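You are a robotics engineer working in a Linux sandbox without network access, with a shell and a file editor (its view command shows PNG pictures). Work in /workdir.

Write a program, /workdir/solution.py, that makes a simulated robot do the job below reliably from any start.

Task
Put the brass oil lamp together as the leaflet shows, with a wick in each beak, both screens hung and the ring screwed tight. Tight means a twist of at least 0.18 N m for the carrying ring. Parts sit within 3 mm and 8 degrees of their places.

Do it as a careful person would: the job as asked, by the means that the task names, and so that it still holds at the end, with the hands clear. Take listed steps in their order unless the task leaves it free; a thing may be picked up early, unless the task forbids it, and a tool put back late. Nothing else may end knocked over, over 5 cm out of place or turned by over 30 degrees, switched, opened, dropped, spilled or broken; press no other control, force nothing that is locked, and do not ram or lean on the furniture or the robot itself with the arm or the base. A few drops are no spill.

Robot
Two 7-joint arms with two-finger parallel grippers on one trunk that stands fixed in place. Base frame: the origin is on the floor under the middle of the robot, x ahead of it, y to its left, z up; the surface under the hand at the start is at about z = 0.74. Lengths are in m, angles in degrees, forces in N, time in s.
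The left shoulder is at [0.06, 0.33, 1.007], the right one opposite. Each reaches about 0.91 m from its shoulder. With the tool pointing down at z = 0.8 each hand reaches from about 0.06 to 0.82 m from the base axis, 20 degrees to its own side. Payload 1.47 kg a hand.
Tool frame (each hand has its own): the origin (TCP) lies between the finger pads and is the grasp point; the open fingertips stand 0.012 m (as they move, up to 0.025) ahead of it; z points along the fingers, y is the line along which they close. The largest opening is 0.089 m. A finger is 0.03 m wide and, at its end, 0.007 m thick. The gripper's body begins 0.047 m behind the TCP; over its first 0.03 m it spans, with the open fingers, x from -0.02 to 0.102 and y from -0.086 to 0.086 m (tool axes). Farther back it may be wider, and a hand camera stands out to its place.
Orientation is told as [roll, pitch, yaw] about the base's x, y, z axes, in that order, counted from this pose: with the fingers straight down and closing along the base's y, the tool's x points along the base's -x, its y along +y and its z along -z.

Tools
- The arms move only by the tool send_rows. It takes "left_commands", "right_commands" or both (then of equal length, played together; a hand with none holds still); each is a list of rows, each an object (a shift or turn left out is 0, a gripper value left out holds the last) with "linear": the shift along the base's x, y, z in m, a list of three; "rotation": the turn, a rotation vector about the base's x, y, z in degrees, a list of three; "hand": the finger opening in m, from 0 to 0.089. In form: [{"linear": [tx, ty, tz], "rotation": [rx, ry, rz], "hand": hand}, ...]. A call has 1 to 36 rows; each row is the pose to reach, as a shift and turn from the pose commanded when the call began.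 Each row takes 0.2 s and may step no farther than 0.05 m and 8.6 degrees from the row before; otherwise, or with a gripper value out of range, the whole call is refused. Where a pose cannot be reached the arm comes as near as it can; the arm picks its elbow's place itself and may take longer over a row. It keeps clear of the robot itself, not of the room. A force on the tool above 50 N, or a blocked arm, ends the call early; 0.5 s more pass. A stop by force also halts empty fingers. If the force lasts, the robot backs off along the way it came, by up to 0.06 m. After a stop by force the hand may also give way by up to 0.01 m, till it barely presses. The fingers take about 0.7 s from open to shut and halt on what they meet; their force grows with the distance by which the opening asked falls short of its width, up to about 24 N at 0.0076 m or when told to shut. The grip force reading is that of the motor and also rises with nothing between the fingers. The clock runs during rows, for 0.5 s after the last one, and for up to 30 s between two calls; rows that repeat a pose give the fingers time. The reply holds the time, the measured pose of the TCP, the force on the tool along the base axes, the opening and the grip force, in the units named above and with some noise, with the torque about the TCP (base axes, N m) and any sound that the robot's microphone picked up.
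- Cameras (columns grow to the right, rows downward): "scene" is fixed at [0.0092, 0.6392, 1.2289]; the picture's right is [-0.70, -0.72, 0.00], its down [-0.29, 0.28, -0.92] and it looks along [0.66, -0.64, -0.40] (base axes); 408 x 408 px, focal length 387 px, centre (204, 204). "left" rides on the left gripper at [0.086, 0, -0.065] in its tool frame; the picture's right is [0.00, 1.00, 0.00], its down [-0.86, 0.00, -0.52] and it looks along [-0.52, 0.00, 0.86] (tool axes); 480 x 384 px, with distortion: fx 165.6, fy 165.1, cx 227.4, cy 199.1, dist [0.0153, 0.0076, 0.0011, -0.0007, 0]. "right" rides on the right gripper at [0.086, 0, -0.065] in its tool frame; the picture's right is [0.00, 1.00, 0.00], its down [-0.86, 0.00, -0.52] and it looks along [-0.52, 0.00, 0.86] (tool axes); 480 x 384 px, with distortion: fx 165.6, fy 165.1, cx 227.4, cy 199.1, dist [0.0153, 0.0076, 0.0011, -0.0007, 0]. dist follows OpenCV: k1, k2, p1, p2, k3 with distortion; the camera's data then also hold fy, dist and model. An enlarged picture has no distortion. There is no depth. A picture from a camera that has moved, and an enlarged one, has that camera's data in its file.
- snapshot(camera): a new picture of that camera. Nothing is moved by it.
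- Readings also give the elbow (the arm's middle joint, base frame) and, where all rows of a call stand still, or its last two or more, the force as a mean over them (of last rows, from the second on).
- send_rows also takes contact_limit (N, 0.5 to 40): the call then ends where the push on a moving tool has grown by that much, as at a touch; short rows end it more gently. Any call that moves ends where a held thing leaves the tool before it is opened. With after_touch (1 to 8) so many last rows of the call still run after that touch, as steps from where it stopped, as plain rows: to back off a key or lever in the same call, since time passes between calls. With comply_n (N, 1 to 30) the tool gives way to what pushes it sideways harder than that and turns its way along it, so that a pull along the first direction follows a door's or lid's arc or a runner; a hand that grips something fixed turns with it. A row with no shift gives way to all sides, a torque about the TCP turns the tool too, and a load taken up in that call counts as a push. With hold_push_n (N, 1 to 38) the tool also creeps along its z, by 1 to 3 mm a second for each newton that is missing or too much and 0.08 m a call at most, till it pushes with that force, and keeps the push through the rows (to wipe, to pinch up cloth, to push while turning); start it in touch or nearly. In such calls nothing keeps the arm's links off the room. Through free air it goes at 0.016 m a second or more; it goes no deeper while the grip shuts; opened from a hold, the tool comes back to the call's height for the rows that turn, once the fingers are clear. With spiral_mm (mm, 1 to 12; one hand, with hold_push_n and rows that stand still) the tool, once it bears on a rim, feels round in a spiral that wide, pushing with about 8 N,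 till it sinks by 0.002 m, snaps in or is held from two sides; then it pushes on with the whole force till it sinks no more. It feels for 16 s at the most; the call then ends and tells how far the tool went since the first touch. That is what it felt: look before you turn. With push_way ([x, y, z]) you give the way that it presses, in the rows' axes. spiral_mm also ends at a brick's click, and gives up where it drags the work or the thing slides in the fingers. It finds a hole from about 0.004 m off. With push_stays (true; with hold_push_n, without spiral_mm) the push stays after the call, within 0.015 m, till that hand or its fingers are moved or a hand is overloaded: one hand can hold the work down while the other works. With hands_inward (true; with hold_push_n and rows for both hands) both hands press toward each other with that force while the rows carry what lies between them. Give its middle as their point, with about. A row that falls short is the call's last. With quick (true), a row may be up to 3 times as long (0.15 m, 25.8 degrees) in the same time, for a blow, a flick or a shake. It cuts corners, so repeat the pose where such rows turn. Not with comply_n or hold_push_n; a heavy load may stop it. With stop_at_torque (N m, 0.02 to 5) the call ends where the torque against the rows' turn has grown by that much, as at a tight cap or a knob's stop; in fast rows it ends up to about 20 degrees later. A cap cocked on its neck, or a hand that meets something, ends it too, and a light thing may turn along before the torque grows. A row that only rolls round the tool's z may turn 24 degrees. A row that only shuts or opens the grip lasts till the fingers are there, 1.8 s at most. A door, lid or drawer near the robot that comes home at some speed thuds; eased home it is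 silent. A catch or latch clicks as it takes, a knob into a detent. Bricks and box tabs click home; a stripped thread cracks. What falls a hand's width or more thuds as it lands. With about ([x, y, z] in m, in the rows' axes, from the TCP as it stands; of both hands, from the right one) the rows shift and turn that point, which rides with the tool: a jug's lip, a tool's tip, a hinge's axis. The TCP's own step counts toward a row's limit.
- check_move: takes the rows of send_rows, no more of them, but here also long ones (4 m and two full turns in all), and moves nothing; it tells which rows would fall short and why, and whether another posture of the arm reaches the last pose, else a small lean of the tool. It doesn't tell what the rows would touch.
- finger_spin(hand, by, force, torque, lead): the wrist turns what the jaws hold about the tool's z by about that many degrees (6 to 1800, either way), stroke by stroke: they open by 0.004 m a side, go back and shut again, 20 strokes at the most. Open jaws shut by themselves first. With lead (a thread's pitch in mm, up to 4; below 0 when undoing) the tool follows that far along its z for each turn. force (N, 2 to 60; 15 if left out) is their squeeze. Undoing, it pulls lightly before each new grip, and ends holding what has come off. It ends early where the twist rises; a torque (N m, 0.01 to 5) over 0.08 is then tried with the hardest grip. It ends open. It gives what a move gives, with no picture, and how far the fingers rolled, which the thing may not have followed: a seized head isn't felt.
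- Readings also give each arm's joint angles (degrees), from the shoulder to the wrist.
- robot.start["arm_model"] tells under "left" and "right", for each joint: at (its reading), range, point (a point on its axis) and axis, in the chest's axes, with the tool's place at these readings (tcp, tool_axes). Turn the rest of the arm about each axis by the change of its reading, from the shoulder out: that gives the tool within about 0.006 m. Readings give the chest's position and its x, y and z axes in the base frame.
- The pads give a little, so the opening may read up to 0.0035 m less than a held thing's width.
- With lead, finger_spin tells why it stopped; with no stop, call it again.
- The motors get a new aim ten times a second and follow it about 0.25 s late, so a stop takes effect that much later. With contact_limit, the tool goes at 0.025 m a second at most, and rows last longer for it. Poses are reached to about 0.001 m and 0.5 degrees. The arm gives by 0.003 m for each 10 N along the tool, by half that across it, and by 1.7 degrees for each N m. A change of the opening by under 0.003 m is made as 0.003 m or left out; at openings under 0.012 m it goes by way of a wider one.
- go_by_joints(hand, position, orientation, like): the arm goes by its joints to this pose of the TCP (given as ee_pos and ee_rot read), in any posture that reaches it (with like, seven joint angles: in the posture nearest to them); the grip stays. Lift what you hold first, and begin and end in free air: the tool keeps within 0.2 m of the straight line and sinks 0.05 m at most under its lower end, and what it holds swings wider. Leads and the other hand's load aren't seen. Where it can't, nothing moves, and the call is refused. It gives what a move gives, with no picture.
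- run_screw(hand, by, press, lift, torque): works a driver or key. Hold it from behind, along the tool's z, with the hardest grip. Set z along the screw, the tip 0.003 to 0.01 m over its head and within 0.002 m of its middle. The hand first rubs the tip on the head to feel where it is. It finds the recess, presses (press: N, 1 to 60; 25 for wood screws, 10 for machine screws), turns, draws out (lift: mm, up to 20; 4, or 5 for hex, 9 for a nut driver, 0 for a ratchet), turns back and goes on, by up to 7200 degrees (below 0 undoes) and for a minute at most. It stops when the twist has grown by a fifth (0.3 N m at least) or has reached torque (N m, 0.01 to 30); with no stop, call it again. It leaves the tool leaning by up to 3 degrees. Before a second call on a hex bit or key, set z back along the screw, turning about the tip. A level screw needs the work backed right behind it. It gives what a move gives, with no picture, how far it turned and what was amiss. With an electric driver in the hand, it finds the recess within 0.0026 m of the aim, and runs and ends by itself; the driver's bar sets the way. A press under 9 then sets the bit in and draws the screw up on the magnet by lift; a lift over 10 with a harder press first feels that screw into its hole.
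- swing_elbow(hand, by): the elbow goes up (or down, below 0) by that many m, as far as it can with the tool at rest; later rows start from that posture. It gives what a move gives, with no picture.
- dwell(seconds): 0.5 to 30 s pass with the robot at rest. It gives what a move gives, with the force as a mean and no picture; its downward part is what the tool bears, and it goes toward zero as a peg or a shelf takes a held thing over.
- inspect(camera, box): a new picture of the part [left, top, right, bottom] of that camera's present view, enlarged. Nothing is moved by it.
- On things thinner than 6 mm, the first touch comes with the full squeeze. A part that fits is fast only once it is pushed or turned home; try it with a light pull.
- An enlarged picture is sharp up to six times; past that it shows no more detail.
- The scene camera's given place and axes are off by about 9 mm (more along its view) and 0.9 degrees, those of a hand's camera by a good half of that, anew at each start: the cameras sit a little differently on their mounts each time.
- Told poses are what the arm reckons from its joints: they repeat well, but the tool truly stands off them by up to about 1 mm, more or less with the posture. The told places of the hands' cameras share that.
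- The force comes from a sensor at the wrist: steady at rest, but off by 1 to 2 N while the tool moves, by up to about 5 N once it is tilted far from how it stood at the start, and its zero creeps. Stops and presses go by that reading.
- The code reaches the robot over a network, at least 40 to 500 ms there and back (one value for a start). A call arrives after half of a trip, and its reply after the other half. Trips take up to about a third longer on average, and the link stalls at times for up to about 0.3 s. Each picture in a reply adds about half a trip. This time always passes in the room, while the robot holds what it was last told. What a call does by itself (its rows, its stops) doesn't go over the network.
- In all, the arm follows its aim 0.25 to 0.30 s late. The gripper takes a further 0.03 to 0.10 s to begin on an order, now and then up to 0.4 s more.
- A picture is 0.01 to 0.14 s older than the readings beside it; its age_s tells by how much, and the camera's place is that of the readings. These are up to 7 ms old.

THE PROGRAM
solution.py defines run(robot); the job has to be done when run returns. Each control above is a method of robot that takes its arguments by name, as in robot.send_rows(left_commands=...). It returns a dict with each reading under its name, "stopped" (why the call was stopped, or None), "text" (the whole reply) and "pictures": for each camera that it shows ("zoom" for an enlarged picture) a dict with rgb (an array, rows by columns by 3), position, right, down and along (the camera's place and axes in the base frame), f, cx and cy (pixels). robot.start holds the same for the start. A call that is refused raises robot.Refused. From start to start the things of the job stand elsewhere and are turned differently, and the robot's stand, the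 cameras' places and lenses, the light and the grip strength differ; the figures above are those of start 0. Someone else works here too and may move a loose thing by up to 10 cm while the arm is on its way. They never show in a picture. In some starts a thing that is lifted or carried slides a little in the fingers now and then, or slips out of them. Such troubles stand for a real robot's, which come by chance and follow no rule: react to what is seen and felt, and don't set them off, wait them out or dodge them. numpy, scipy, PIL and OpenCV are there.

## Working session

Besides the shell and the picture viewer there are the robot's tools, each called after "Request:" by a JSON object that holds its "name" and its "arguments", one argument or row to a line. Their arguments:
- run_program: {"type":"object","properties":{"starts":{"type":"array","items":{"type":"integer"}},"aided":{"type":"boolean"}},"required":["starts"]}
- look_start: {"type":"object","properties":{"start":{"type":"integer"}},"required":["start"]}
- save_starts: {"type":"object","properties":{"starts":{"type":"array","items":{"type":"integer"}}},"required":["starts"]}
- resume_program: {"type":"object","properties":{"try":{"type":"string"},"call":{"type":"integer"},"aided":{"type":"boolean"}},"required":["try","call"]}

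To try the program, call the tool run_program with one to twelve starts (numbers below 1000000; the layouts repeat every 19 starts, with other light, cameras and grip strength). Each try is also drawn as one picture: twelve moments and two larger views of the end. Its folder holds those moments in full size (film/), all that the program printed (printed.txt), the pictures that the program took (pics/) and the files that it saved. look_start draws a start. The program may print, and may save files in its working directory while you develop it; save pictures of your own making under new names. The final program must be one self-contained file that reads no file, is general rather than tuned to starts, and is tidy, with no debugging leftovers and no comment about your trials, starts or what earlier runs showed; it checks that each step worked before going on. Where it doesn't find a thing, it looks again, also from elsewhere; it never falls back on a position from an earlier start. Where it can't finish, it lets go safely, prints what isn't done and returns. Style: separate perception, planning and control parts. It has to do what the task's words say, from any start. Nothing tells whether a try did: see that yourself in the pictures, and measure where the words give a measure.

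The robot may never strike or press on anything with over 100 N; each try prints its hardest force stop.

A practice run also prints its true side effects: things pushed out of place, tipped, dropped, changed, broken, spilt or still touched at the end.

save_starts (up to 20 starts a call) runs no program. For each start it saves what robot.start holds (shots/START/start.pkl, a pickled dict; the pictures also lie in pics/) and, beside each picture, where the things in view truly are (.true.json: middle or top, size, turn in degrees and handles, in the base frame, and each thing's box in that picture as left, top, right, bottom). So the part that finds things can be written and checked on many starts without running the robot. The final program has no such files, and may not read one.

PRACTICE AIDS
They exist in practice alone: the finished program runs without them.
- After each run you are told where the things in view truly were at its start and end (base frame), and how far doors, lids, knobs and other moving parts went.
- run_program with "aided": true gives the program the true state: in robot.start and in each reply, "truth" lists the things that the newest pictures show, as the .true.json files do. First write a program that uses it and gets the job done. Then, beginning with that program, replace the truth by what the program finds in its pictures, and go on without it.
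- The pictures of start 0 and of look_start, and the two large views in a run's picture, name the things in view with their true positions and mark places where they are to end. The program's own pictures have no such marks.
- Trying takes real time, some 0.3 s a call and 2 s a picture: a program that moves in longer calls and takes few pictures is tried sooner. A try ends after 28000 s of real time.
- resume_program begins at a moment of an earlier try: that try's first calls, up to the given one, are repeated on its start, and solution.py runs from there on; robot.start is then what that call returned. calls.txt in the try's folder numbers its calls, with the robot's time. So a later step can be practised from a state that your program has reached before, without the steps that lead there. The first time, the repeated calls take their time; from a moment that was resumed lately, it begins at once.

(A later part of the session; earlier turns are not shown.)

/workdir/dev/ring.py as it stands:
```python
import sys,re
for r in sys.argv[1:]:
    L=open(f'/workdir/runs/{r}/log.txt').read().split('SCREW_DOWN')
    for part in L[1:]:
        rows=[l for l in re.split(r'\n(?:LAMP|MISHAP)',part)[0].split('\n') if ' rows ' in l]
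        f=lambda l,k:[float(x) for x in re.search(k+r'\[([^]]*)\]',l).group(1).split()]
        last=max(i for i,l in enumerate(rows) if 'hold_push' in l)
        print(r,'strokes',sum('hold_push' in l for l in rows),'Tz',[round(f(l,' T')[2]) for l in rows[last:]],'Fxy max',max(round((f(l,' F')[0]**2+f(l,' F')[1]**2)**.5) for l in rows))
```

Request:
{"name": "run_program", "arguments": {
  "starts": [200,201,202,203,204,205,206,207,208,209,210,211]
}}

```text
start 200: the program ran to its end; ended at 969 s after 508 calls; force stops 0; side effects: none; picture: runs/039_start200/film.png
truly, at the start (base frame, m): lamp foot middle [0.596, -0.062, 0.844], turned 157.0 degrees; lamp baluster middle [0.404, 0.116, 0.759], turned 78.0 degrees; drip dish middle [0.572, 0.171, 0.75], turned 173.0 degrees; brass bead middle [0.31, 0.247, 0.75], turned -112.0 degrees; oil font middle [0.398, 0.376, 0.755], turned 103.0 degrees; wick holder middle [0.286, -0.074, 0.757], turned -61.0 degrees; wick holder middle [0.326, -0.047, 0.757], turned -3.0 degrees; wick holder middle [0.441, -0.473, 0.757], turned -10.0 degrees; wick holder middle [0.327, -0.083, 0.757], turned -23.0 degrees; domed cover middle [0.441, -0.019, 0.753], turned 36.0 degrees; screen arm middle [0.583, -0.44, 0.751], turned -163.0 degrees; lamp screen middle [0.479, -0.281, 0.746], turned 135.0 degrees; lamp screen middle [0.409, -0.2, 0.758], turned -85.0 degrees; carrying ring middle [0.624, -0.193, 0.748], turned 72.0 degrees; screen rest middle [0.537, -0.25, 0.772], turned -90.0 degrees; leaflet middle [0.794, -0.363, 0.873], turned -89.0 degrees
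truly, at the end (base frame, m): lamp foot middle [0.48, 0.0, 0.844], turned 166.0 degrees; lamp baluster middle [0.48, 0.0, 0.799], turned -20.0 degrees; drip dish middle [0.48, 0.0, 0.828], turned -13.0 degrees; brass bead middle [0.48, -0.001, 0.848], turned -133.0 degrees; oil font middle [0.48, -0.001, 0.873], turned 126.0 degrees; wick holder middle [0.45, 0.039, 0.893], turned -49.0 degrees; wick holder middle [0.509, -0.041, 0.893], turned 33.0 degrees; wick holder middle [0.439, -0.031, 0.893], turned 52.0 degrees; wick holder middle [0.52, 0.029, 0.893], turned 52.0 degrees; domed cover middle [0.48, -0.001, 0.901], turned 41.0 degrees; screen arm middle [0.48, 0.0, 0.925], turned -54.0 degrees; lamp screen middle [0.434, 0.063, 0.916], turned 126.0 degrees; lamp screen middle [0.526, -0.063, 0.916], turned -54.0 degrees; carrying ring middle [0.48, 0.0, 0.965], turned -96.0 degrees; wick stand middle [0.322, -0.3, 0.753], turned -90.0 degrees; screen rest middle [0.537, -0.251, 0.772], turned -90.0 degrees
Trying again: the oil font is not where it was.
The lamp is put together.

start 201: the program ran to its end; ended at 1238 s after 618 calls; force stops 0; side effects: none; picture: runs/039_start201/film.png
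truly, at the start (base frame, m): lamp foot middle [0.605, 0.08, 0.844], turned -7.0 degrees; lamp baluster middle [0.461, -0.09, 0.759], turned -54.0 degrees; drip dish middle [0.689, 0.305, 0.75], turned 35.0 degrees; brass bead middle [0.499, 0.19, 0.75], turned 11.0 degrees; oil font middle [0.487, 0.322, 0.755], turned 144.0 degrees; wick holder middle [0.42, -0.224, 0.757], turned 165.0 degrees; wick holder middle [0.445, -0.464, 0.757], turned -7.0 degrees; wick holder middle [0.359, -0.482, 0.757], turned -96.0 degrees; wick holder middle [0.402, -0.459, 0.757], turned -153.0 degrees; domed cover middle [0.77, -0.05, 0.753], turned 96.0 degrees; screen arm middle [0.625, -0.394, 0.751], turned -119.0 degrees; lamp screen middle [0.523, -0.242, 0.758], turned 18.0 degrees; lamp screen middle [0.511, -0.167, 0.746], turned -149.0 degrees; carrying ring middle [0.684, -0.12, 0.748], turned -83.0 degrees; screen rest middle [0.567, -0.227, 0.772], turned -72.0 degrees; wick stand middle [0.422, -0.35, 0.753], turned -90.0 degrees
truly, at the end (base frame, m): lamp foot middle [0.423, 0.023, 0.844], turned -6.0 degrees; lamp baluster middle [0.422, 0.023, 0.799], turned -85.0 degrees; drip dish middle [0.423, 0.023, 0.828], turned -25.0 degrees; brass bead middle [0.422, 0.023, 0.848], turned -8.0 degrees; oil font middle [0.423, 0.023, 0.873], turned 133.0 degrees; wick holder middle [0.458, -0.013, 0.893], turned -156.0 degrees; wick holder middle [0.459, 0.057, 0.893], turned 113.0 degrees; wick holder middle [0.387, -0.011, 0.893], turned -29.0 degrees; wick holder middle [0.389, 0.059, 0.893], turned -22.0 degrees; domed cover middle [0.422, 0.023, 0.901], turned 88.0 degrees; screen arm middle [0.422, 0.023, 0.925], turned -47.0 degrees; lamp screen middle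 [0.476, -0.033, 0.916], turned -47.0 degrees; lamp screen middle [0.369, 0.08, 0.916], turned 133.0 degrees; carrying ring middle [0.423, 0.023, 0.965], turned -102.0 degrees; wick stand middle [0.422, -0.35, 0.753], turned -90.0 degrees
Trying again: the baluster slipped out of the fingers.
Trying again: the bead slipped out of the fingers.
Trying again: the wick holder slipped out of the fingers.
The lamp is put together.

start 202: the program ran to its end; ended at 857 s after 429 calls; force stops 0; side effects: none; picture: runs/039_start202/film.png
truly, at the start (base frame, m): lamp foot middle [0.493, -0.077, 0.844], turned -91.0 degrees; lamp baluster middle [0.45, 0.216, 0.759], turned 60.0 degrees; drip dish middle [0.482, 0.096, 0.75], turned 166.0 degrees; brass bead middle [0.613, 0.235, 0.75], turned -65.0 degrees; oil font middle [0.395, 0.385, 0.755], turned 101.0 degrees; wick holder middle [0.401, -0.255, 0.757], turned -169.0 degrees; wick holder middle [0.44, -0.196, 0.757], turned -136.0 degrees; wick holder middle [0.399, -0.143, 0.757], turned -46.0 degrees; wick holder middle [0.28, -0.447, 0.757], turned -64.0 degrees; domed cover middle [0.339, -0.056, 0.753], turned 158.0 degrees; screen arm middle [0.6, -0.203, 0.751], turned 97.0 degrees; lamp screen middle [0.29, -0.106, 0.746], turned 170.0 degrees; lamp screen middle [0.452, -0.27, 0.749], turned -135.0 degrees; carrying ring middle [0.546, -0.536, 0.748], turned 8.0 degrees; screen rest middle [0.511, -0.323, 0.772], turned -105.0 degrees; wick stand middle [0.322, -0.35, 0.753], turned -90.0 degrees
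truly, at the end (base frame, m): lamp foot middle [0.488, -0.043, 0.844], turned -93.0 degrees; lamp baluster middle [0.488, -0.043, 0.799], turned -37.0 degrees; drip dish middle [0.488, -0.043, 0.828], turned 41.0 degrees; brass bead middle [0.488, -0.043, 0.848], turned 25.0 degrees; oil font middle [0.488, -0.043, 0.873], turned 124.0 degrees; wick holder middle [0.516, -0.084, 0.893], turned 162.0 degrees; wick holder middle [0.53, -0.014, 0.893], turned -130.0 degrees; wick holder middle [0.46, -0.001, 0.893], turned -33.0 degrees; wick holder middle [0.447, -0.071, 0.893], turned 162.0 degrees; domed cover middle [0.489, -0.043, 0.901], turned 157.0 degrees; screen arm middle [0.488, -0.043, 0.925], turned -57.0 degrees; lamp screen middle [0.531, -0.108, 0.916], turned -57.0 degrees; lamp screen middle [0.445, 0.023, 0.916], turned 126.0 degrees; carrying ring middle [0.488, -0.043, 0.965], turned -101.0 degrees; wick stand middle [0.322, -0.35, 0.753], turned -90.0 degrees; screen rest middle [0.511, -0.323, 0.772], turned -105.0 degrees
The lamp is put together.

start 203: the program ran to its end; ended at 1175 s after 556 calls; force stops 0; side effects: none; picture: runs/039_start203/film.png
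truly, at the start (base frame, m): lamp foot middle [0.728, -0.033, 0.844], turned 2.0 degrees; lamp baluster middle [0.46, 0.252, 0.759], turned 131.0 degrees; drip dish middle [0.581, 0.141, 0.75], turned -20.0 degrees; brass bead middle [0.419, 0.026, 0.75], turned 141.0 degrees; oil font middle [0.562, 0.368, 0.755], turned -115.0 degrees; wick holder middle [0.699, -0.162, 0.757], turned 161.0 degrees; wick holder middle [0.489, -0.008, 0.757], turned 73.0 degrees; wick holder middle [0.526, -0.101, 0.757], turned 39.0 degrees; wick holder middle [0.476, -0.157, 0.757], turned -149.0 degrees; domed cover middle [0.432, 0.168, 0.753], turned 20.0 degrees; screen arm middle [0.461, -0.497, 0.751], turned 172.0 degrees; lamp screen middle [0.542, -0.033, 0.746], turned -51.0 degrees; lamp screen middle [0.703, -0.447, 0.758], turned -61.0 degrees; carrying ring middle [0.735, -0.229, 0.748], turned 72.0 degrees; wick stand middle [0.422, -0.3, 0.753], turned -90.0 degrees; screen rest middle [0.637, -0.25, 0.772], turned -90.0 degrees
truly, at the end (base frame, m): lamp foot middle [0.431, 0.149, 0.844], turned -6.0 degrees; lamp baluster middle [0.43, 0.149, 0.799], turned 134.0 degrees; drip dish middle [0.431, 0.149, 0.828], turned -178.0 degrees; brass bead middle [0.431, 0.15, 0.848], turned 149.0 degrees; oil font middle [0.431, 0.149, 0.873], turned -128.0 degrees; wick holder middle [0.401, 0.109, 0.893], turned -161.0 degrees; wick holder middle [0.391, 0.18, 0.893], turned 82.0 degrees; wick holder middle [0.47, 0.118, 0.893], turned 52.0 degrees; wick holder middle [0.461, 0.188, 0.893], turned -54.0 degrees; domed cover middle [0.431, 0.149, 0.901], turned 12.0 degrees; screen arm middle [0.431, 0.15, 0.925], turned 142.0 degrees; lamp screen middle [0.492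, 0.101, 0.916], turned -38.0 degrees; lamp screen middle [0.369, 0.198, 0.916], turned 142.0 degrees; carrying ring middle [0.431, 0.149, 0.965], turned -86.0 degrees; wick stand middle [0.422, -0.3, 0.753], turned -90.0 degrees
Trying again: the drip dish slipped out of the fingers.
Trying again: the drip dish slipped out of the fingers.
The lamp is put together.

start 204: the program ran to its end; ended at 909 s after 431 calls; force stops 0; side effects: none; picture: runs/039_start204/film.png
truly, at the start (base frame, m): lamp foot middle [0.563, -0.077, 0.844], turned -89.0 degrees; lamp baluster middle [0.564, 0.228, 0.759], turned -88.0 degrees; drip dish middle [0.588, 0.112, 0.75], turned -117.0 degrees; brass bead middle [0.472, 0.054, 0.75], turned -7.0 degrees; oil font middle [0.624, 0.372, 0.755], turned 165.0 degrees; wick holder middle [0.625, -0.206, 0.757], turned -105.0 degrees; wick holder middle [0.751, -0.212, 0.757], turned 138.0 degrees; wick holder middle [0.423, -0.272, 0.757], turned -41.0 degrees; wick holder middle [0.415, -0.05, 0.757], turned 9.0 degrees; domed cover middle [0.865, 0.108, 0.753], turned -63.0 degrees; screen arm middle [0.594, -0.326, 0.751], turned 79.0 degrees; lamp screen middle [0.743, -0.28, 0.746], turned 56.0 degrees; lamp screen middle [0.726, -0.341, 0.756], turned 91.0 degrees; carrying ring middle [0.712, -0.482, 0.748], turned 145.0 degrees; wick stand middle [0.472, -0.3, 0.753], turned -90.0 degrees; screen rest middle [0.687, -0.25, 0.772], turned -90.0 degrees
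truly, at the end (base frame, m): lamp foot middle [0.512, -0.018, 0.844], turned -97.0 degrees; lamp baluster middle [0.512, -0.018, 0.799], turned 154.0 degrees; drip dish middle [0.512, -0.018, 0.828], turned 43.0 degrees; brass bead middle [0.512, -0.019, 0.848], turned -138.0 degrees; oil font middle [0.513, -0.019, 0.873], turned 122.0 degrees; wick holder middle [0.555, 0.008, 0.893], turned -73.0 degrees; wick holder middle [0.471, -0.045, 0.893], turned 169.0 degrees; wick holder middle [0.54, -0.061, 0.893], turned -82.0 degrees; wick holder middle [0.486, 0.023, 0.893], turned -140.0 degrees; domed cover middle [0.512, -0.019, 0.901], turned 42.0 degrees; screen arm middle [0.512, -0.019, 0.925], turned 123.0 degrees; lamp screen middle [0.554, -0.085, 0.916], turned -57.0 degrees; lamp screen middle [0.47, 0.047, 0.916], turned 123.0 degrees; carrying ring middle [0.512, -0.018, 0.965], turned -101.0 degrees; wick stand middle [0.472, -0.3, 0.753], turned -90.0 degrees
The lamp is put together.

start 205: the program ran to its end; ended at 950 s after 468 calls; force stops 0; side effects: none; picture: runs/039_start205/film.png
truly, at the start (base frame, m): lamp foot middle [0.348, -0.14, 0.844], turned -110.0 degrees; lamp baluster middle [0.32, 0.008, 0.759], turned 18.0 degrees; drip dish middle [0.633, 0.02, 0.75], turned 71.0 degrees; brass bead middle [0.467, -0.16, 0.75], turned -25.0 degrees; oil font middle [0.419, 0.176, 0.755], turned 1.0 degrees; wick holder middle [0.482, -0.043, 0.757], turned 112.0 degrees; wick holder middle [0.447, -0.37, 0.757], turned 155.0 degrees; wick holder middle [0.273, -0.265, 0.757], turned -16.0 degrees; wick holder middle [0.469, -0.217, 0.757], turned 18.0 degrees; domed cover middle [0.407, 0.013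, 0.753], turned -7.0 degrees; screen arm middle [0.386, -0.358, 0.751], turned -85.0 degrees; lamp screen middle [0.513, -0.525, 0.746], turned 178.0 degrees; lamp screen middle [0.591, -0.117, 0.758], turned 7.0 degrees; carrying ring middle [0.589, -0.446, 0.748], turned -122.0 degrees; screen rest middle [0.537, -0.3, 0.772], turned -90.0 degrees; wick stand middle [0.322, -0.35, 0.753], turned -90.0 degrees
truly, at the end (base frame, m): lamp foot middle [0.373, -0.156, 0.844], turned -111.0 degrees; lamp baluster middle [0.373, -0.156, 0.799], turned -18.0 degrees; drip dish middle [0.373, -0.156, 0.828], turned -99.0 degrees; brass bead middle [0.373, -0.156, 0.848], turned -69.0 degrees; oil font middle [0.374, -0.156, 0.873], turned 33.0 degrees; wick holder middle [0.401, -0.198, 0.893], turned 100.0 degrees; wick holder middle [0.416, -0.13, 0.893], turned -167.0 degrees; wick holder middle [0.332, -0.183, 0.893], turned 147.0 degrees; wick holder middle [0.347, -0.114, 0.893], turned 13.0 degrees; domed cover middle [0.374, -0.156, 0.901], turned -17.0 degrees; screen arm middle [0.373, -0.157, 0.925], turned -57.0 degrees; lamp screen middle [0.415, -0.222, 0.916], turned -57.0 degrees; lamp screen middle [0.332, -0.091, 0.916], turned 123.0 degrees; carrying ring middle [0.373, -0.156, 0.965], turned -119.0 degrees; wick stand middle [0.322, -0.35, 0.753], turned -90.0 degrees; screen rest middle [0.537, -0.3, 0.772], turned -90.0 degrees
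Trying again: the lamp is not where it was.
The lamp is put together.

start 206: the program ran to its end; ended at 852 s after 440 calls; force stops 0; side effects: none; picture: runs/039_start206/film.png
truly, at the start (base frame, m): lamp foot middle [0.625, -0.173, 0.844], turned -7.0 degrees; lamp baluster middle [0.581, -0.041, 0.759], turned -155.0 degrees; drip dish middle [0.677, 0.111, 0.75], turned -8.0 degrees; brass bead middle [0.486, -0.067, 0.75], turned -43.0 degrees; oil font middle [0.512, 0.234, 0.755], turned -118.0 degrees; wick holder middle [0.468, -0.389, 0.757], turned -60.0 degrees; wick holder middle [0.461, -0.354, 0.757], turned 95.0 degrees; wick holder middle [0.656, -0.516, 0.757], turned 4.0 degrees; wick holder middle [0.402, -0.46, 0.757], turned 5.0 degrees; domed cover middle [0.802, 0.209, 0.753], turned 95.0 degrees; screen arm middle [0.765, -0.324, 0.751], turned -91.0 degrees; lamp screen middle [0.722, -0.272, 0.758], turned 175.0 degrees; lamp screen middle [0.711, -0.071, 0.758], turned -99.0 degrees; carrying ring middle [0.536, -0.5, 0.748], turned -177.0 degrees; wick stand middle [0.422, -0.35, 0.753], turned -90.0 degrees; screen rest middle [0.667, -0.329, 0.772], turned -96.0 degrees
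truly, at the end (base frame, m): lamp foot middle [0.432, -0.049, 0.844], turned 0.0 degrees; lamp baluster middle [0.433, -0.049, 0.799], turned -90.0 degrees; drip dish middle [0.433, -0.048, 0.828], turned 169.0 degrees; brass bead middle [0.432, -0.049, 0.848], turned 76.0 degrees; oil font middle [0.433, -0.049, 0.873], turned -143.0 degrees; wick holder middle [0.463, -0.089, 0.893], turned -7.0 degrees; wick holder middle [0.403, -0.009, 0.893], turned -149.0 degrees; wick holder middle [0.393, -0.079, 0.893], turned 55.0 degrees; wick holder middle [0.473, -0.019, 0.893], turned 144.0 degrees; domed cover middle [0.432, -0.049, 0.901], turned 110.0 degrees; screen arm middle [0.432, -0.048, 0.925], turned 126.0 degrees; lamp screen middle [0.386, 0.015, 0.916], turned 126.0 degrees; lamp screen middle [0.479, -0.111, 0.916], turned -54.0 degrees; carrying ring middle [0.432, -0.049, 0.965], turned -104.0 degrees; wick stand middle [0.422, -0.35, 0.753], turned -90.0 degrees
The lamp is put together.

start 207: the program ran to its end; ended at 1152 s after 606 calls; force stops 0; side effects: none; picture: runs/039_start207/film.png
truly, at the start (base frame, m): lamp foot middle [0.705, -0.174, 0.844], turned -59.0 degrees; lamp baluster middle [0.415, 0.179, 0.759], turned 129.0 degrees; drip dish middle [0.633, 0.062, 0.75], turned -10.0 degrees; brass bead middle [0.502, 0.274, 0.75], turned -178.0 degrees; oil font middle [0.465, 0.057, 0.755], turned -64.0 degrees; wick holder middle [0.437, -0.35, 0.759], turned -23.0 degrees; wick holder middle [0.502, -0.491, 0.757], turned 179.0 degrees; wick holder middle [0.368, -0.108, 0.757], turned -59.0 degrees; wick holder middle [0.461, -0.146, 0.757], turned -38.0 degrees; domed cover middle [0.578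, 0.212, 0.753], turned 122.0 degrees; screen arm middle [0.668, -0.598, 0.751], turned -19.0 degrees; lamp screen middle [0.723, -0.417, 0.758], turned 71.0 degrees; lamp screen middle [0.626, -0.49, 0.746], turned 31.0 degrees; carrying ring middle [0.519, -0.274, 0.748], turned 129.0 degrees; wick stand middle [0.418, -0.365, 0.753], turned -82.0 degrees; screen rest middle [0.637, -0.35, 0.772], turned -90.0 degrees
truly, at the end (base frame, m): lamp foot middle [0.47, 0.009, 0.844], turned -55.0 degrees; lamp baluster middle [0.47, 0.008, 0.799], turned 61.0 degrees; drip dish middle [0.47, 0.009, 0.828], turned 167.0 degrees; brass bead middle [0.47, 0.009, 0.848], turned -12.0 degrees; oil font middle [0.471, 0.009, 0.873], turned -52.0 degrees; wick holder middle [0.434, -0.375, 0.759], turned -113.0 degrees; wick holder middle [0.432, -0.022, 0.893], turned -117.0 degrees; wick holder middle [0.44, 0.048, 0.893], turned -40.0 degrees; wick holder middle [0.51, 0.039, 0.893], turned -34.0 degrees; domed cover middle [0.578, 0.212, 0.753], turned 122.0 degrees; screen arm middle [0.668, -0.598, 0.751], turned -19.0 degrees; lamp screen middle [0.723, -0.417, 0.758], turned 71.0 degrees; lamp screen middle [0.626, -0.49, 0.746], turned 31.0 degrees; carrying ring middle [0.519, -0.274, 0.748], turned 129.0 degrees; wick stand middle [0.417, -0.367, 0.753], turned -82.0 degrees
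Trying again: no hand can get the wick holder to its seat.
Trying again: no hand can get the wick holder to its seat.
Trying again: no hand can get the wick holder to its seat.
Trying again: no hand can get the wick holder to its seat.
Trying again: no hand can get the wick holder to its seat.
Trying again: no hand can get the wick holder to its seat.
Trying again: no hand can get the wick holder to its seat.
Trying again: no hand can get the wick holder to its seat.
Trying again: no hand can get the wick holder to its seat.
Giving up: no hand can get the wick holder to its seat.
Not done: cover not mounted, screen arm not mounted, screen not mounted, screen not mounted, carrying ring not mounted, wick holder not mounted, ring not tight.

start 208: the program ran to its end; ended at 1203 s after 574 calls; force stops 0; side effects: none; picture: runs/039_start208/film.png
truly, at the start (base frame, m): lamp foot middle [0.609, -0.153, 0.844], turned -95.0 degrees; lamp baluster middle [0.496, -0.207, 0.759], turned -89.0 degrees; drip dish middle [0.514, 0.059, 0.75], turned -70.0 degrees; brass bead middle [0.481, -0.13, 0.75], turned -40.0 degrees; oil font middle [0.519, 0.304, 0.755], turned 51.0 degrees; wick holder middle [0.541, -0.522, 0.757], turned -167.0 degrees; wick holder middle [0.699, -0.392, 0.757], turned 23.0 degrees; wick holder middle [0.418, -0.193, 0.757], turned 53.0 degrees; wick holder middle [0.45, -0.227, 0.757], turned 166.0 degrees; domed cover middle [0.797, 0.075, 0.753], turned 162.0 degrees; screen arm middle [0.515, -0.338, 0.751], turned 81.0 degrees; lamp screen middle [0.605, -0.587, 0.746], turned -4.0 degrees; lamp screen middle [0.58, -0.313, 0.747], turned 138.0 degrees; carrying ring middle [0.477, -0.592, 0.748], turned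 -31.0 degrees; wick stand middle [0.422, -0.4, 0.753], turned -90.0 degrees; screen rest middle [0.63, -0.324, 0.772], turned -88.0 degrees
truly, at the end (base frame, m): lamp foot middle [0.493, 0.001, 0.844], turned -108.0 degrees; lamp baluster middle [0.493, 0.002, 0.799], turned -2.0 degrees; drip dish middle [0.493, 0.001, 0.828], turned 28.0 degrees; brass bead middle [0.493, 0.001, 0.848], turned -29.0 degrees; oil font middle [0.493, 0.001, 0.873], turned 34.0 degrees; wick holder middle [0.535, 0.028, 0.893], turned -105.0 degrees; wick holder middle [0.452, -0.027, 0.893], turned 46.0 degrees; wick holder middle [0.465, 0.042, 0.893], turned 74.0 degrees; wick holder middle [0.521, -0.04, 0.893], turned -179.0 degrees; domed cover middle [0.493, 0.002, 0.901], turned 160.0 degrees; screen arm middle [0.493, 0.001, 0.925], turned 125.0 degrees; lamp screen middle [0.538, -0.062, 0.916], turned -55.0 degrees; lamp screen middle [0.448, 0.065, 0.916], turned 125.0 degrees; carrying ring middle [0.493, 0.001, 0.965], turned -100.0 degrees; wick stand middle [0.422, -0.4, 0.753], turned -90.0 degrees
Trying again: the wick holder is not seen in its seat.
Trying again: the screen is not where it was.
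The lamp is put together.

start 209: the program ran to its end; ended at 1862 s after 1014 calls; force stops 0; side effects: none; picture: runs/039_start209/film.png
truly, at the start (base frame, m): lamp foot middle [0.744, -0.048, 0.844], turned -88.0 degrees; lamp baluster middle [0.87, 0.082, 0.759], turned 124.0 degrees; drip dish middle [0.667, 0.102, 0.75], turned -98.0 degrees; brass bead middle [0.64, -0.112, 0.75], turned 13.0 degrees; oil font middle [0.484, 0.035, 0.755], turned 56.0 degrees; wick holder middle [0.618, -0.514, 0.757], turned -165.0 degrees; wick holder middle [0.728, -0.139, 0.757], turned -88.0 degrees; wick holder middle [0.444, -0.466, 0.747], turned 17.0 degrees; wick holder middle [0.761, -0.381, 0.757], turned -130.0 degrees; domed cover middle [0.618, 0.414, 0.753], turned -74.0 degrees; screen arm middle [0.661, -0.472, 0.751], turned 175.0 degrees; lamp screen middle [0.555, -0.11, 0.746], turned 170.0 degrees; lamp screen middle [0.541, -0.205, 0.746], turned 154.0 degrees; carrying ring middle [0.601, -0.318, 0.748], turned 21.0 degrees; wick stand middle [0.46, -0.34, 0.753], turned -99.0 degrees; screen rest middle [0.687, -0.3, 0.772], turned -90.0 degrees
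truly, at the end (base frame, m): lamp foot middle [0.465, 0.032, 0.844], turned -94.0 degrees; lamp baluster middle [0.466, 0.032, 0.799], turned -11.0 degrees; drip dish middle [0.465, 0.033, 0.828], turned 83.0 degrees; brass bead middle [0.466, 0.032, 0.848], turned -160.0 degrees; oil font middle [0.465, 0.032, 0.873], turned 133.0 degrees; wick holder middle [0.428, -0.001, 0.893], turned -108.0 degrees; wick holder middle [0.501, 0.066, 0.893], turned -65.0 degrees; wick holder middle [0.499, -0.004, 0.893], turned 145.0 degrees; wick holder middle [0.431, 0.069, 0.893], turned -14.0 degrees; domed cover middle [0.466, 0.032, 0.901], turned -111.0 degrees; screen arm middle [0.466, 0.032, 0.925], turned 134.0 degrees; lamp screen middle [0.412, 0.088, 0.916], turned 134.0 degrees; lamp screen middle [0.519, -0.025, 0.916], turned -46.0 degrees; carrying ring middle [0.465, 0.032, 0.965], turned -100.0 degrees; wick stand middle [0.46, -0.34, 0.753], turned -99.0 degrees
Trying again: the foot is not where it was.
Trying again: the wick holder is not seen in its seat.
Trying again: no wick holder is to be seen.
Trying again: no wick holder is to be seen.
Trying again: no wick holder is to be seen.
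Trying again: no wick holder is to be seen.
Trying again: no wick holder is to be seen.
Trying again: no wick holder is to be seen.
Trying again: no wick holder is to be seen.
Giving up: no wick holder is to be seen.
Not done: wick holder not mounted.

start 210: the program ran to its end; ended at 764 s after 416 calls; force stops 0; side effects: none; picture: runs/039_start210/film.png
truly, at the start (base frame, m): lamp foot middle [0.65, -0.189, 0.844], turned -1.0 degrees; lamp baluster middle [0.516, 0.337, 0.759], turned 121.0 degrees; drip dish middle [0.621, 0.05, 0.75], turned -101.0 degrees; brass bead middle [0.446, 0.053, 0.75], turned 145.0 degrees; oil font middle [0.398, 0.169, 0.755], turned 93.0 degrees; wick holder middle [0.494, -0.036, 0.757], turned -113.0 degrees; wick holder middle [0.394, -0.286, 0.747], turned -128.0 degrees; wick holder middle [0.536, -0.586, 0.757], turned -89.0 degrees; wick holder middle [0.364, -0.258, 0.757], turned 177.0 degrees; domed cover middle [0.684, 0.181, 0.753], turned 94.0 degrees; screen arm middle [0.465, -0.184, 0.751], turned 98.0 degrees; lamp screen middle [0.676, -0.059, 0.746], turned 133.0 degrees; lamp screen middle [0.443, -0.27, 0.746], turned 113.0 degrees; carrying ring middle [0.593, -0.539, 0.748], turned -72.0 degrees; screen rest middle [0.557, -0.384, 0.772], turned -105.0 degrees; leaflet middle [0.827, -0.303, 0.873], turned -90.0 degrees
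truly, at the end (base frame, m): lamp foot middle [0.366, -0.102, 0.844], turned 11.0 degrees; lamp baluster middle [0.366, -0.102, 0.799], turned 121.0 degrees; drip dish middle [0.367, -0.102, 0.828], turned -112.0 degrees; brass bead middle [0.366, -0.102, 0.848], turned -108.0 degrees; oil font middle [0.366, -0.103, 0.873], turned 127.0 degrees; wick holder middle [0.395, -0.143, 0.893], turned -122.0 degrees; wick holder middle [0.405, -0.073, 0.893], turned -69.0 degrees; wick holder middle [0.326, -0.132, 0.893], turned -26.0 degrees; wick holder middle [0.336, -0.063, 0.893], turned 170.0 degrees; domed cover middle [0.366, -0.102, 0.901], turned 53.0 degrees; screen arm middle [0.366, -0.103, 0.925], turned 127.0 degrees; lamp screen middle [0.412, -0.165, 0.916], turned -53.0 degrees; lamp screen middle [0.32, -0.04, 0.916], turned 127.0 degrees; carrying ring middle [0.366, -0.102, 0.965], turned -113.0 degrees; wick stand middle [0.372, -0.4, 0.753], turned -90.0 degrees; screen rest middle [0.557, -0.384, 0.772], turned -105.0 degrees
The lamp is put together.

start 211: the program ran to its end; ended at 866 s after 471 calls; force stops 0; side effects: none; picture: runs/039_start211/film.png
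truly, at the start (base frame, m): lamp foot middle [0.719, -0.074, 0.844], turned 151.0 degrees; lamp baluster middle [0.415, 0.134, 0.759], turned -92.0 degrees; drip dish middle [0.528, 0.037, 0.75], turned -13.0 degrees; brass bead middle [0.473, 0.254, 0.75], turned 94.0 degrees; oil font middle [0.568, 0.389, 0.755], turned -175.0 degrees; wick holder middle [0.621, -0.468, 0.757], turned 162.0 degrees; wick holder middle [0.589, -0.146, 0.757], turned -14.0 degrees; wick holder middle [0.472, -0.162, 0.757], turned 150.0 degrees; wick holder middle [0.367, -0.19, 0.757], turned -112.0 degrees; domed cover middle [0.744, 0.127, 0.753], turned -52.0 degrees; screen arm middle [0.544, -0.396, 0.751], turned 85.0 degrees; lamp screen middle [0.699, -0.38, 0.746], turned 168.0 degrees; lamp screen middle [0.392, -0.067, 0.746], turned -109.0 degrees; carrying ring middle [0.554, -0.248, 0.748], turned -169.0 degrees; wick stand middle [0.422, -0.3, 0.753], turned -90.0 degrees; screen rest middle [0.637, -0.25, 0.772], turned -90.0 degrees
truly, at the end (base frame, m): lamp foot middle [0.509, 0.006, 0.844], turned 145.0 degrees; lamp baluster middle [0.51, 0.006, 0.799], turned -29.0 degrees; drip dish middle [0.509, 0.006, 0.828], turned -1.0 degrees; brass bead middle [0.509, 0.006, 0.848], turned -127.0 degrees; oil font middle [0.51, 0.005, 0.873], turned 126.0 degrees; wick holder middle [0.55, 0.035, 0.893], turned -154.0 degrees; wick holder middle [0.47, -0.024, 0.893], turned 0.0 degrees; wick holder middle [0.48, 0.045, 0.893], turned 162.0 degrees; wick holder middle [0.539, -0.034, 0.893], turned -89.0 degrees; domed cover middle [0.509, 0.006, 0.901], turned -80.0 degrees; screen arm middle [0.509, 0.006, 0.925], turned 127.0 degrees; lamp screen middle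 [0.462, 0.068, 0.916], turned 127.0 degrees; lamp screen middle [0.556, -0.057, 0.916], turned -53.0 degrees; carrying ring middle [0.509, 0.006, 0.965], turned -100.0 degrees; wick stand middle [0.422, -0.3, 0.753], turned -90.0 degrees
Trying again: the screen arm is not where it was.
The lamp is put together.
```

```bash
cd /workdir; for s in 207 208 209 205; do echo "== $s"; grep -n "MISHAP\|STOCK m\|^REST\|^NUDGE\|SEATED wick" runs/039_start$s/log.txt | cut -c1-200 | head -24; done; python3 dev/ring.py 039 2>&1 | tail -14
```

```text
== 207
38:STOCK missing []
241:SEATED wick holder True d[ 0.2 -0.3 -0.2] r[-0.   0.1 -0.1] s0.87/26
273:SEATED wick holder True d[-0.2 -0.1 -0.1] r[-0.   0.1  0.1] s0.99/14
301:SEATED wick holder True d[ 0.3 -0.   0.3] r[ 0.1  0.3 -0.1] s0.87/23
315:REST#41 wick holder n4 [ 437.6 -349.8  759.1] t97 m0.58 []
318:NUDGE <right grip [] cost 3.1 at [ 459.8 -351.3  855.6] z[-0.4 -0.1 -0.9]> 
365:REST#50 wick holder n4 [ 435.3 -376.3  758.9] t98 m0.48 []
367:STOCK missing [] holder[ 435.3 -376.3  758.9]t98
380:REST#51 wick holder n4 [ 435.3 -376.1  758.9] t97 m0.45 []
383:MISHAP in mount_next no hand can get the wick holder to its seat
413:STOCK missing []
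426:REST#61 wick holder n4 [ 435.1 -376.3  758.9] t97 m0.52 []
429:MISHAP in mount_next no hand can get the wick holder to its seat
459:STOCK missing []
472:REST#71 wick holder n4 [ 435.2 -376.2  758.9] t97 m0.49 []
475:MISHAP in mount_next no hand can get the wick holder to its seat
505:STOCK missing []
518:REST#81 wick holder n4 [ 435.2 -376.1  758.7] t98 m0.46 []
521:MISHAP in mount_next no hand can get the wick holder to its seat
551:STOCK missing []
564:REST#91 wick holder n4 [ 435.2 -376.   758.7] t97 m0.45 []
567:MISHAP in mount_next no hand can get the wick holder to its seat
597:STOCK missing []
610:REST#101 wick holder n4 [ 435.1 -376.   759. ] t98 m0.50 []
== 208
39:STOCK missing []
248:SEATED wick holder False d[ 0.2  0.  -0.5] r[ 0.  -0.2  0. ] s0.20/27
249:MISHAP in put_on the wick holder is not seen in its seat
250:MISHAP in mount_next the wick holder is not seen in its seat
287:SEATED wick holder True d[ 0.  -0.   0.1] r[ 0. -0.  0.] s0.44/9
288:STOCK missing []
318:SEATED wick holder True d[-0.4  0.3 -0. ] r[ 0.  -0.  -0.3] s0.94/16
349:SEATED wick holder True d[-0.3 -0.1 -0.4] r[ 0.1 -0.1  0.1] s0.96/14
382:SEATED wick holder True d[-0.1 -0.3 -0.5] r[ 0.  -0.  -0.2] s0.87/24
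489:MISHAP in pick the screen is not where it was
490:MISHAP in mount_next the screen is not where it was
531:REST#78 screen n4 [ 578.8 -313.   746.3] t70 m0.68 []
533:STOCK missing [] screen[ 578.8 -313.   748.5]t70
543:REST#79 screen n4 [ 578.6 -313.   745.6] t70 m0.63 []
546:NUDGE <right grip [] cost 1.6 at [ 576.8 -313.1  872.9] z[-0. -0. -1.]> 
593:REST#84 screen n4 [ 541.7 -307.1  746.8] t78 m0.74 []
595:STOCK missing [] screen[ 541.7 -307.1  749.6]t78
734:SEATED wick holder True d[ 0.1  0.1 -0.2] r[ 0.  -0.  -0.1] s0.80/6
735:SEATED wick holder True d[-0.   0.  -0.1] r[-0.  -0.  -0.1] s0.83/6
736:SEATED wick holder True d[-0.2 -0.1 -0.1] r[ 0.1 -0.1  0. ] s0.78/9
737:SEATED wick holder True d[-0.1  0.  -0.2] r[-0.   0.  -0.1] s0.77/10
== 209
37:STOCK missing []
89:MISHAP in pick the foot is not where it was
90:MISHAP in shift_foot the foot is not where it was
91:MISHAP in make_room the foot is not where it was
124:STOCK missing []
308:SEATED wick holder True d[ 0.3  0.3 -0.3] r[-0.   0.  -0.2] s0.91/24
337:SEATED wick holder True d[0.1 0.  0. ] r[-0.2  0.2 -0. ] s1.00/16
366:SEATED wick holder None d[0. 0. 0.] r[0. 0. 0.] s0.00/0
397:SEATED wick holder True d[-0. -0. -0.] r[-0.   0.1 -0.2] s0.94/17
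632:SEATED wick holder False d[ 0.  -0.  -0.1] r[-0. -0. -0.] s0.00/0
633:SEATED wick holder True d[-0.2 -0.1 -0.1] r[ 0. -0.  0.] s0.56/7
634:SEATED wick holder True d[-0.  -0.  -0.2] r[-0.   0.1 -0. ] s0.78/9
635:SEATED wick holder True d[-0.   0.  -0.1] r[-0.  -0.1  0. ] s0.88/8
638:MISHAP in last_look the wick holder is not seen in its seat
672:SEATED wick holder False d[0. 0. 0.] r[0. 0. 0.] s0.00/0
719:STOCK missing ['wick holder']
721:MISHAP in mount_next no wick holder is to be seen
799:STOCK missing ['wick holder']
801:MISHAP in mount_next no wick holder is to be seen
879:STOCK missing ['wick holder']
881:MISHAP in mount_next no wick holder is to be seen
959:STOCK missing ['wick holder']
961:MISHAP in mount_next no wick holder is to be seen
1039:STOCK missing ['wick holder']
== 205
34:STOCK missing []
55:MISHAP in put_on the lamp is not where it was
56:MISHAP in mount_next the lamp is not where it was
107:REST#19 baluster n4 [ 443.  -295.6  759. ] t0 m0.87 []
109:STOCK missing [] baluster[ 443.  -295.6  759. ]t0
268:SEATED wick holder None d[-0.2  0.1  0.3] r[-0.1  0.2  0.2] s0.98/13
300:SEATED wick holder True d[-0.3 -0.1  0.1] r[-0.   0.2  0. ] s1.00/8
333:SEATED wick holder True d[ 0.2 -0.2 -0.1] r[0.1 0.4 0.1] s0.94/26
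362:SEATED wick holder None d[ 0.7 -0.1 -0.2] r[-0.1  0.3 -0.1] s0.80/20
614:SEATED wick holder True d[ 0.1 -0.  -0. ] r[ 0.   0.1 -0. ] s0.83/7
615:SEATED wick holder True d[ 0.  -0.  -0.2] r[ 0. -0.  0.] s0.73/18
616:SEATED wick holder True d[ 0.1 -0.  -0.1] r[0.  0.1 0. ] s0.86/7
617:SEATED wick holder True d[ 0.1 -0.  -0.1] r[-0. -0. -0.] s0.70/5
Traceback (most recent call last):
  File "/workdir/dev/ring.py", line 3, in <module>
    L=open(f'/workdir/runs/{r}/log.txt').read().split('SCREW_DOWN')
      ~~~~^^^^^^^^^^^^^^^^^^^^^^^^^^^^^^
FileNotFoundError: [Errno 2] No such file or directory: '/workdir/runs/039/log.txt'
```

```bash
cd /workdir; cat src/c_vision.py
```

```text
# ======================================================================================
# Perception: pictures, outlines and pose fitting
# ======================================================================================

FREE = np.array([1, 1, 1, 3, 3, 3.0])
UPRIGHT = np.array([1, 1, 0.05 * MM, 0.03 * DEG, 0.03 * DEG, 3])
MOUNT_PLAY = np.array([6 * MM, 6 * MM, 10 * MM] + [0.8 * DEG] * 3)
ARM_PLAY = np.array([1.5 * MM] * 3 + [0.15 * DEG] * 3)


@dataclass(eq=False)
class Thing:
    """A shape at a pose. `give` says how far a fit may take it: three shifts and three turns, along `axes`.

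    It is not `certain` while it is being handled; `rest` is then the pose in which it lay.
    """
    shape: Shape
    frame: np.ndarray
    give: np.ndarray = field(default_factory=FREE.copy)
    axes: np.ndarray = field(default_factory=lambda: np.eye(3))
    support: float = 0.0
    seen: int = 0
    certain: bool = True
    rest: np.ndarray = None

    @property
    def middle(self):
        return carry(self.frame, self.shape.middle)

    @property
    def cloud(self):
        return np.c_[carry(self.frame, self.shape.cloud[:, :3]), self.shape.cloud[:, 3]]


@dataclass(eq=False)
class Camera:
    """A hand's camera: where the robot says it rides, what fits add to that, and the table's colour in it."""
    told: np.ndarray
    lens: tuple
    size: np.ndarray
    correction: np.ndarray = field(default_factory=pose)
    play: np.ndarray = field(default_factory=MOUNT_PLAY.copy)
    table_colour: np.ndarray = None

    @classmethod
    def of(cls, picture, tool):
        return cls(inverse(tool) @ picture_pose(picture), (picture["f"], picture["cx"], picture["cy"]),
                   np.array(picture["rgb"].shape[1::-1]))

    def window(self, tool, points):
        """The part of the camera's field, of the same format, that shows the points from this tool pose."""
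        local = carry(inverse(tool @ self.told @ self.correction), points)
        pixels = np.clip(self.lens[0] * local[:, :2] / np.maximum(local[:, 2:], 0.01) + self.lens[1:], 0, self.size)
        low, high = pixels.min(axis=0), pixels.max(axis=0)
        size = self.size / 96 * np.clip(np.ceil(96 * np.max((high - low) / self.size)), 16, 96)
        corner = np.clip((low + high - size) // 2, 0, self.size - size)
        return np.r_[corner, corner + size]


def picture_pose(picture):
    axes = np.array([picture["right"], picture["down"], picture["along"]], float).T
    return pose(picture["position"], Rotation.from_matrix(axes).as_matrix())


def ramp(values, low, high):
    return np.clip((values - low) / (high - low), 0, 1)


class View:
    """Enlarged pictures from one place of a hand's camera, joined. `blinds` are the hands, as boxes."""

    def __init__(self, pictures, camera, blinds):
        self.camera, self.blinds = camera, blinds
        self.told, self.f = picture_pose(pictures[0]), pictures[0]["f"]
        centres = np.array([(picture["cx"], picture["cy"]) for picture in pictures]) - 0.5
        self.centre = centres.max(axis=0)
        self.size = (self.centre - centres.min(axis=0) + pictures[0]["rgb"].shape[1::-1]).astype(int)
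        self.rgb = np.zeros((*self.size[::-1], 3), np.uint8)
        for picture, centre in zip(pictures, centres):
            shift = np.c_[np.eye(2), self.centre - centre]
            cv2.warpAffine(picture["rgb"], shift, self.size.tolist(), self.rgb, borderMode=cv2.BORDER_TRANSPARENT)

    @property
    def frame(self):
        return self.told @ self.camera.correction

    def loosen(self):
        """Gives the view a camera of its own, which a fit may shift by what the two arms disagree."""
        self.told, self.camera = self.frame, replace(self.camera, correction=np.eye(4), play=ARM_PLAY)
        return self.camera

    def project(self, points):
        """Pixels and depths of points."""
        local = carry(inverse(self.frame), points)
        return self.f * local[..., :2] / np.maximum(local[..., 2:], 1e-3) + self.centre, local[..., 2]

    def meet(self, pixels, heights):
        """Where the rays through pixels reach these heights."""
        frame = self.frame
        rays = np.c_[(np.atleast_2d(pixels) - self.centre) / self.f, np.ones(len(np.atleast_2d(pixels)))] @ frame[:3, :3].T
        return frame[:3, 3] + rays * ((heights - frame[2, 3]) / np.minimum(rays[:, 2], -1e-3))[:, None]

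    def holds(self, pixels, margin=0):
        return np.all((pixels >= margin) & (pixels <= self.size - 1 - margin), axis=-1)

    @cached_property
    def colours(self):
        """For each material: how much each pixel looks like it (0 to 1), and a channel that steps at its edges."""
        rgb = cv2.GaussianBlur(self.rgb.astype(np.float32), (0, 0), 0.7)
        red, green, blue = cv2.split(rgb / self.camera.table_colour.astype(np.float32))
        yellow, ruddy = (green - blue) / (green + 0.12), (red - green) / (green + 0.12)
        glint = np.maximum(ramp(rgb[..., 0], 240, 252) * ramp(rgb[..., 1], 228, 248), ramp(green, 1.38, 1.52))
        wood = ramp(ruddy - 0.55 * yellow, 0.05, 0.13) * ramp(yellow, -0.08, -0.02)
        brass = np.maximum(ramp(yellow, 0.14, 0.34) * (1 - wood), glint)
        paper = ramp(-yellow, 0.03, 0.09) * ramp(yellow, -0.3, -0.22) * ramp(green, 0.3, 0.45)
        board = ramp(-abs(yellow - 0.02), -0.11, -0.06) * ramp(-abs(ruddy), -0.08, -0.04) * ramp(green, 0.3, 0.45)
        return {BRASS: (brass, np.maximum(green - blue + 0.35 * (green - red), 0.45 * glint)), WOOD: (wood, wood),
                PAPER: (paper, paper), BOARD: (board, board)}

    @cached_property
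    def detail(self):
        """How sharply the colour changes at each pixel."""
        logs = np.log(cv2.GaussianBlur(self.rgb.astype(np.float32), (0, 0), 0.8) + 20)
        return np.minimum(cv2.morphologyEx(logs, cv2.MORPH_GRADIENT, np.ones((3, 3))).mean(axis=2), 0.25)

    def hulls(self, shape, frame):
        """The pixels of a shape's vertices, and for each piece in view the vertices on its outline."""
        pixels, depths = self.project(carry(frame, shape.vertices))
        low, high = np.minimum.reduceat(pixels, shape.ends[:-1]), np.maximum.reduceat(pixels, shape.ends[:-1])
        shown = np.all((high > 0) & (low < self.size), axis=1) & (np.minimum.reduceat(depths, shape.ends[:-1]) > 0.02)
        flat = pixels.astype(np.float32)
        return pixels, {i: shape.ends[i] + cv2.convexHull(flat[shape.ends[i]:shape.ends[i + 1]], returnPoints=False)[:, 0]
                        for i in np.flatnonzero(shown)}

    def may_show(self, thing):
        pixel, depth = self.project(thing.middle)
        reach = thing.shape.radius
        return depth > -reach and (depth < 2 * reach or self.holds(pixel, -2 * self.f * reach / depth))

    def cover(self, things):
        """The mask of the pixels that the things cover."""
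        mask = np.zeros(self.size[::-1], np.uint8)
        for thing in things:
            if self.may_show(thing):
                paint(mask, *self.hulls(thing.shape, thing.frame))
        return mask

    def hidden(self, points, things=()):
        """Which points a hand or one of the wooden things hides."""
        poses, halves = merged([self.blinds] + [(thing.frame @ thing.shape.boxes[0], thing.shape.boxes[1] - MM) for thing in things])
        eye = self.frame[:3, 3]
        origins = np.einsum("bi,bij->bj", eye - poses[:, :3, 3], poses[:, :3, :3])
        rates = 1 / (np.einsum("ni,bij->nbj", points - eye, poses[:, :3, :3]) + 1e-12)
        near, far = (-halves - origins) * rates, (halves - origins) * rates
        enter, leave = np.minimum(near, far).max(axis=2), np.maximum(near, far).min(axis=2)
        return np.any((enter < leave) & (enter < 1) & (enter > 0), axis=1)


def paint(mask, pixels, hulls):
    for hull in hulls.values():
        cv2.fillConvexPoly(mask, np.round(np.clip(pixels[hull], -2e4, 2e4) * 8).astype(np.int32), 1, shift=3)


def lookup(image, pixels, interpolation=cv2.INTER_LINEAR):
    pixels = np.asarray(pixels, np.float32)
    grid = pixels.reshape(len(pixels), -1, 2)
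    found = cv2.remap(image, grid, None, interpolation, borderMode=cv2.BORDER_REPLICATE)
    return found.reshape(pixels.shape[:-1] + image.shape[2:])


@dataclass
class Edges:
    """Points of an outline: where they are, their pixels and outward directions, and what the picture says."""
    points: np.ndarray
    pixels: np.ndarray
    normals: np.ndarray
    between: np.ndarray
    offsets: np.ndarray = None
    weights: np.ndarray = None


def trace(thing, view, clutter, wooden, spacing=4.0):
    """The points of a thing's outline that should show against another colour, or None."""
    if not view.may_show(thing):
        return None
    pixels, hulls = view.hulls(thing.shape, thing.frame)
    own = [hull for i, hull in hulls.items() if i < len(thing.shape.pieces)]
    if not own:
        return None
    a, b = np.concatenate(own), np.concatenate([np.roll(hull, -1) for hull in own])
    lengths = norm(pixels[b] - pixels[a])
    run = np.cumsum(lengths)
    stations = np.arange(spacing / 2, run[-1], spacing)
    k = np.searchsorted(run, stations)
    a, b, share = a[k], b[k], (1 - (run[k] - stations) / lengths[k])[:, None]
    vertices = carry(thing.frame, thing.shape.vertices)
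    points = vertices[a] * (1 - share) + vertices[b] * share
    spots, normals = view.project(points)[0], unit(pixels[b] - pixels[a])[:, ::-1] * (1, -1)
    keep = np.flatnonzero(view.holds(spots, 5))
    if len(keep) == 0:
        return None
    mask = clutter.copy()
    paint(mask, pixels, hulls)
    probes = spots[keep, None] + normals[keep, None] * np.array([2.0, 4.0])[:, None]
    keep = keep[~lookup(mask, probes, cv2.INTER_NEAREST).any(axis=1)]
    if len(keep):
        keep = keep[~view.hidden(points[keep], wooden)]
    if len(keep) < 4:
        return None
    return Edges(points[keep], spots[keep], normals[keep], np.c_[a, b, share][keep])


def seek(edges, view, colour, reach):
    """Finds, along each outline point's normal, where the colour ends. `reach` is in pixels."""
    likeness, channel = view.colours[colour]
    steps = np.arange(-np.ceil(reach) - 3, np.ceil(reach) + 4)
    across = edges.normals[:, ::-1] * (1, -1)
    line = edges.pixels[:, None] + edges.normals[:, None] * steps[:, None]
    likeness = sum(lookup(likeness, line + side * across[:, None]) for side in (-0.7, 0.7)) / 2
    channel = sum(lookup(channel, line + side * across[:, None]) for side in (-0.7, 0.7)) / 2
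    contrast = (likeness[:, 1:-5] + likeness[:, 2:-4] - likeness[:, 4:-2] - likeness[:, 5:-1]) / 2
    best = np.argmax(contrast * (1 - 0.5 * (steps[3:-3] / (reach + 1)) ** 2), axis=1)
    rows = np.arange(len(best))
    window = best[:, None] + np.arange(6)
    slopes = np.maximum(-np.diff(channel, axis=1), 0)[rows[:, None], window] ** 2 + 1e-9
    edges.offsets = (slopes * (steps[window] + 0.5)).sum(axis=1) / slopes.sum(axis=1)
    edges.weights = ramp(contrast[rows, best], 0.15, 0.5)
    return edges


def leverage(edges, view):
    """Pixels along the normal that each outline point moves for each metre along x, y and z."""
    frame = view.frame
    local = carry(inverse(frame), edges.points)
    rates = np.c_[edges.normals, -np.sum(edges.normals * local[:, :2], axis=1) / local[:, 2]]
    return (view.f * rates / local[:, 2:]) @ frame[:3, :3].T


def surroundings(thing, view, scene):
    """The mask of what is not to be mistaken for the thing in a view, and the wooden things that may hide it."""
    others = [other for other in scene if other is not thing and other.shape.colour != PAPER]
    near = [other for other in others if other.shape.colour == BRASS or thing.shape.colour != BRASS]
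    return cv2.dilate(view.cover(near), np.ones((3, 3))), [other for other in others if other.shape.colour == WOOD]


def fit(things, views, scene, reaches=(6, 4, 2, 1.5, 1), cameras=()):
    """Moves the things (and the given cameras) until their outlines meet the edges in the views.

    `reaches` are the search widths in mm, one for each round. Afterwards each thing's `support` is
    the share of its outline that lies on an edge, and `seen` the number of points that count.
    """
    size = 6 * (len(things) + len(cameras))
    pairs = [(i, view, surroundings(thing, view, scene)) for i, thing in enumerate(things)
             for view in views if view.may_show(thing)]
    anchors = [thing.frame for thing in things]
    springs = [np.kron(np.eye(2), thing.axes) / thing.give for thing in things] + [np.diag(1 / c.play) for c in cameras]
    stiffness = block_diag(*[spring @ spring.T for spring in springs])
    damping = np.diag(np.tile([1 / (5 * MM)] * 3 + [1 / (6 * DEG)] * 3, size // 6) ** 2)
    for reach in (*reaches, None):
        blocks, hits = [], np.zeros((len(things), 2))
        for i, view, around_it in pairs:
            edges = trace(things[i], view, *around_it)
            if edges is None:
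                continue
            per_mm = view.f * MM / np.median(view.project(edges.points)[1])
            width = max((reach or 1) * per_mm, 2.5)
            seek(edges, view, things[i].shape.colour, width)
            hits[i] += np.sum(edges.weights * (abs(edges.offsets) < max(1.5, 0.7 * per_mm))), len(edges.weights)
            rates = leverage(edges, view)
            columns, rows = list(range(6 * i, 6 * i + 6)), [rates, np.cross(edges.points - things[i].middle, rates)]
            if view.camera in cameras:
                first = 6 * (len(things) + cameras.index(view.camera))
                turn, eye = view.frame[:3, :3], view.frame[:3, 3]
                columns += range(first, first + 6)
                rows += [-rates @ turn, -np.cross(edges.points - eye, rates) @ turn]
            blocks.append((columns, np.hstack(rows), edges, width, max(0.8, 0.25 * per_mm)))
        if reach is None:
            break
        pulls = [np.r_[carry(a, t.shape.middle) - t.middle, turn_between(t.frame, a)] for t, a in zip(things, anchors)]
        pulls += [-np.r_[c.correction[:3, 3], turn_between(np.eye(4), c.correction)] for c in cameras]
        step = np.zeros(size)
        for narrowing in (0.7, 0.45, 0.3):
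            normal, right = stiffness + damping, stiffness @ np.concatenate(pulls)
            for columns, rows, edges, width, noise in blocks:
                misses = (edges.offsets - rows @ step[columns]) / max(narrowing * width, noise)
                weighted = rows * (edges.weights / (1 + misses ** 2) ** 2 / (2 * noise) ** 2)[:, None]
                normal[np.ix_(columns, columns)] += weighted.T @ rows
                right[columns] += weighted.T @ edges.offsets
            step = np.linalg.solve(normal, right)
        step = step.reshape(-1, 6)
        for thing, move in zip(things, step):
            thing.frame = twist(move, thing.middle) @ thing.frame
        for camera, move in zip(cameras, step[len(things):]):
            camera.correction = camera.correction @ twist(move)
    for thing, (good, count) in zip(things, hits):
        thing.support, thing.seen = good / max(count, 1), int(count)
```

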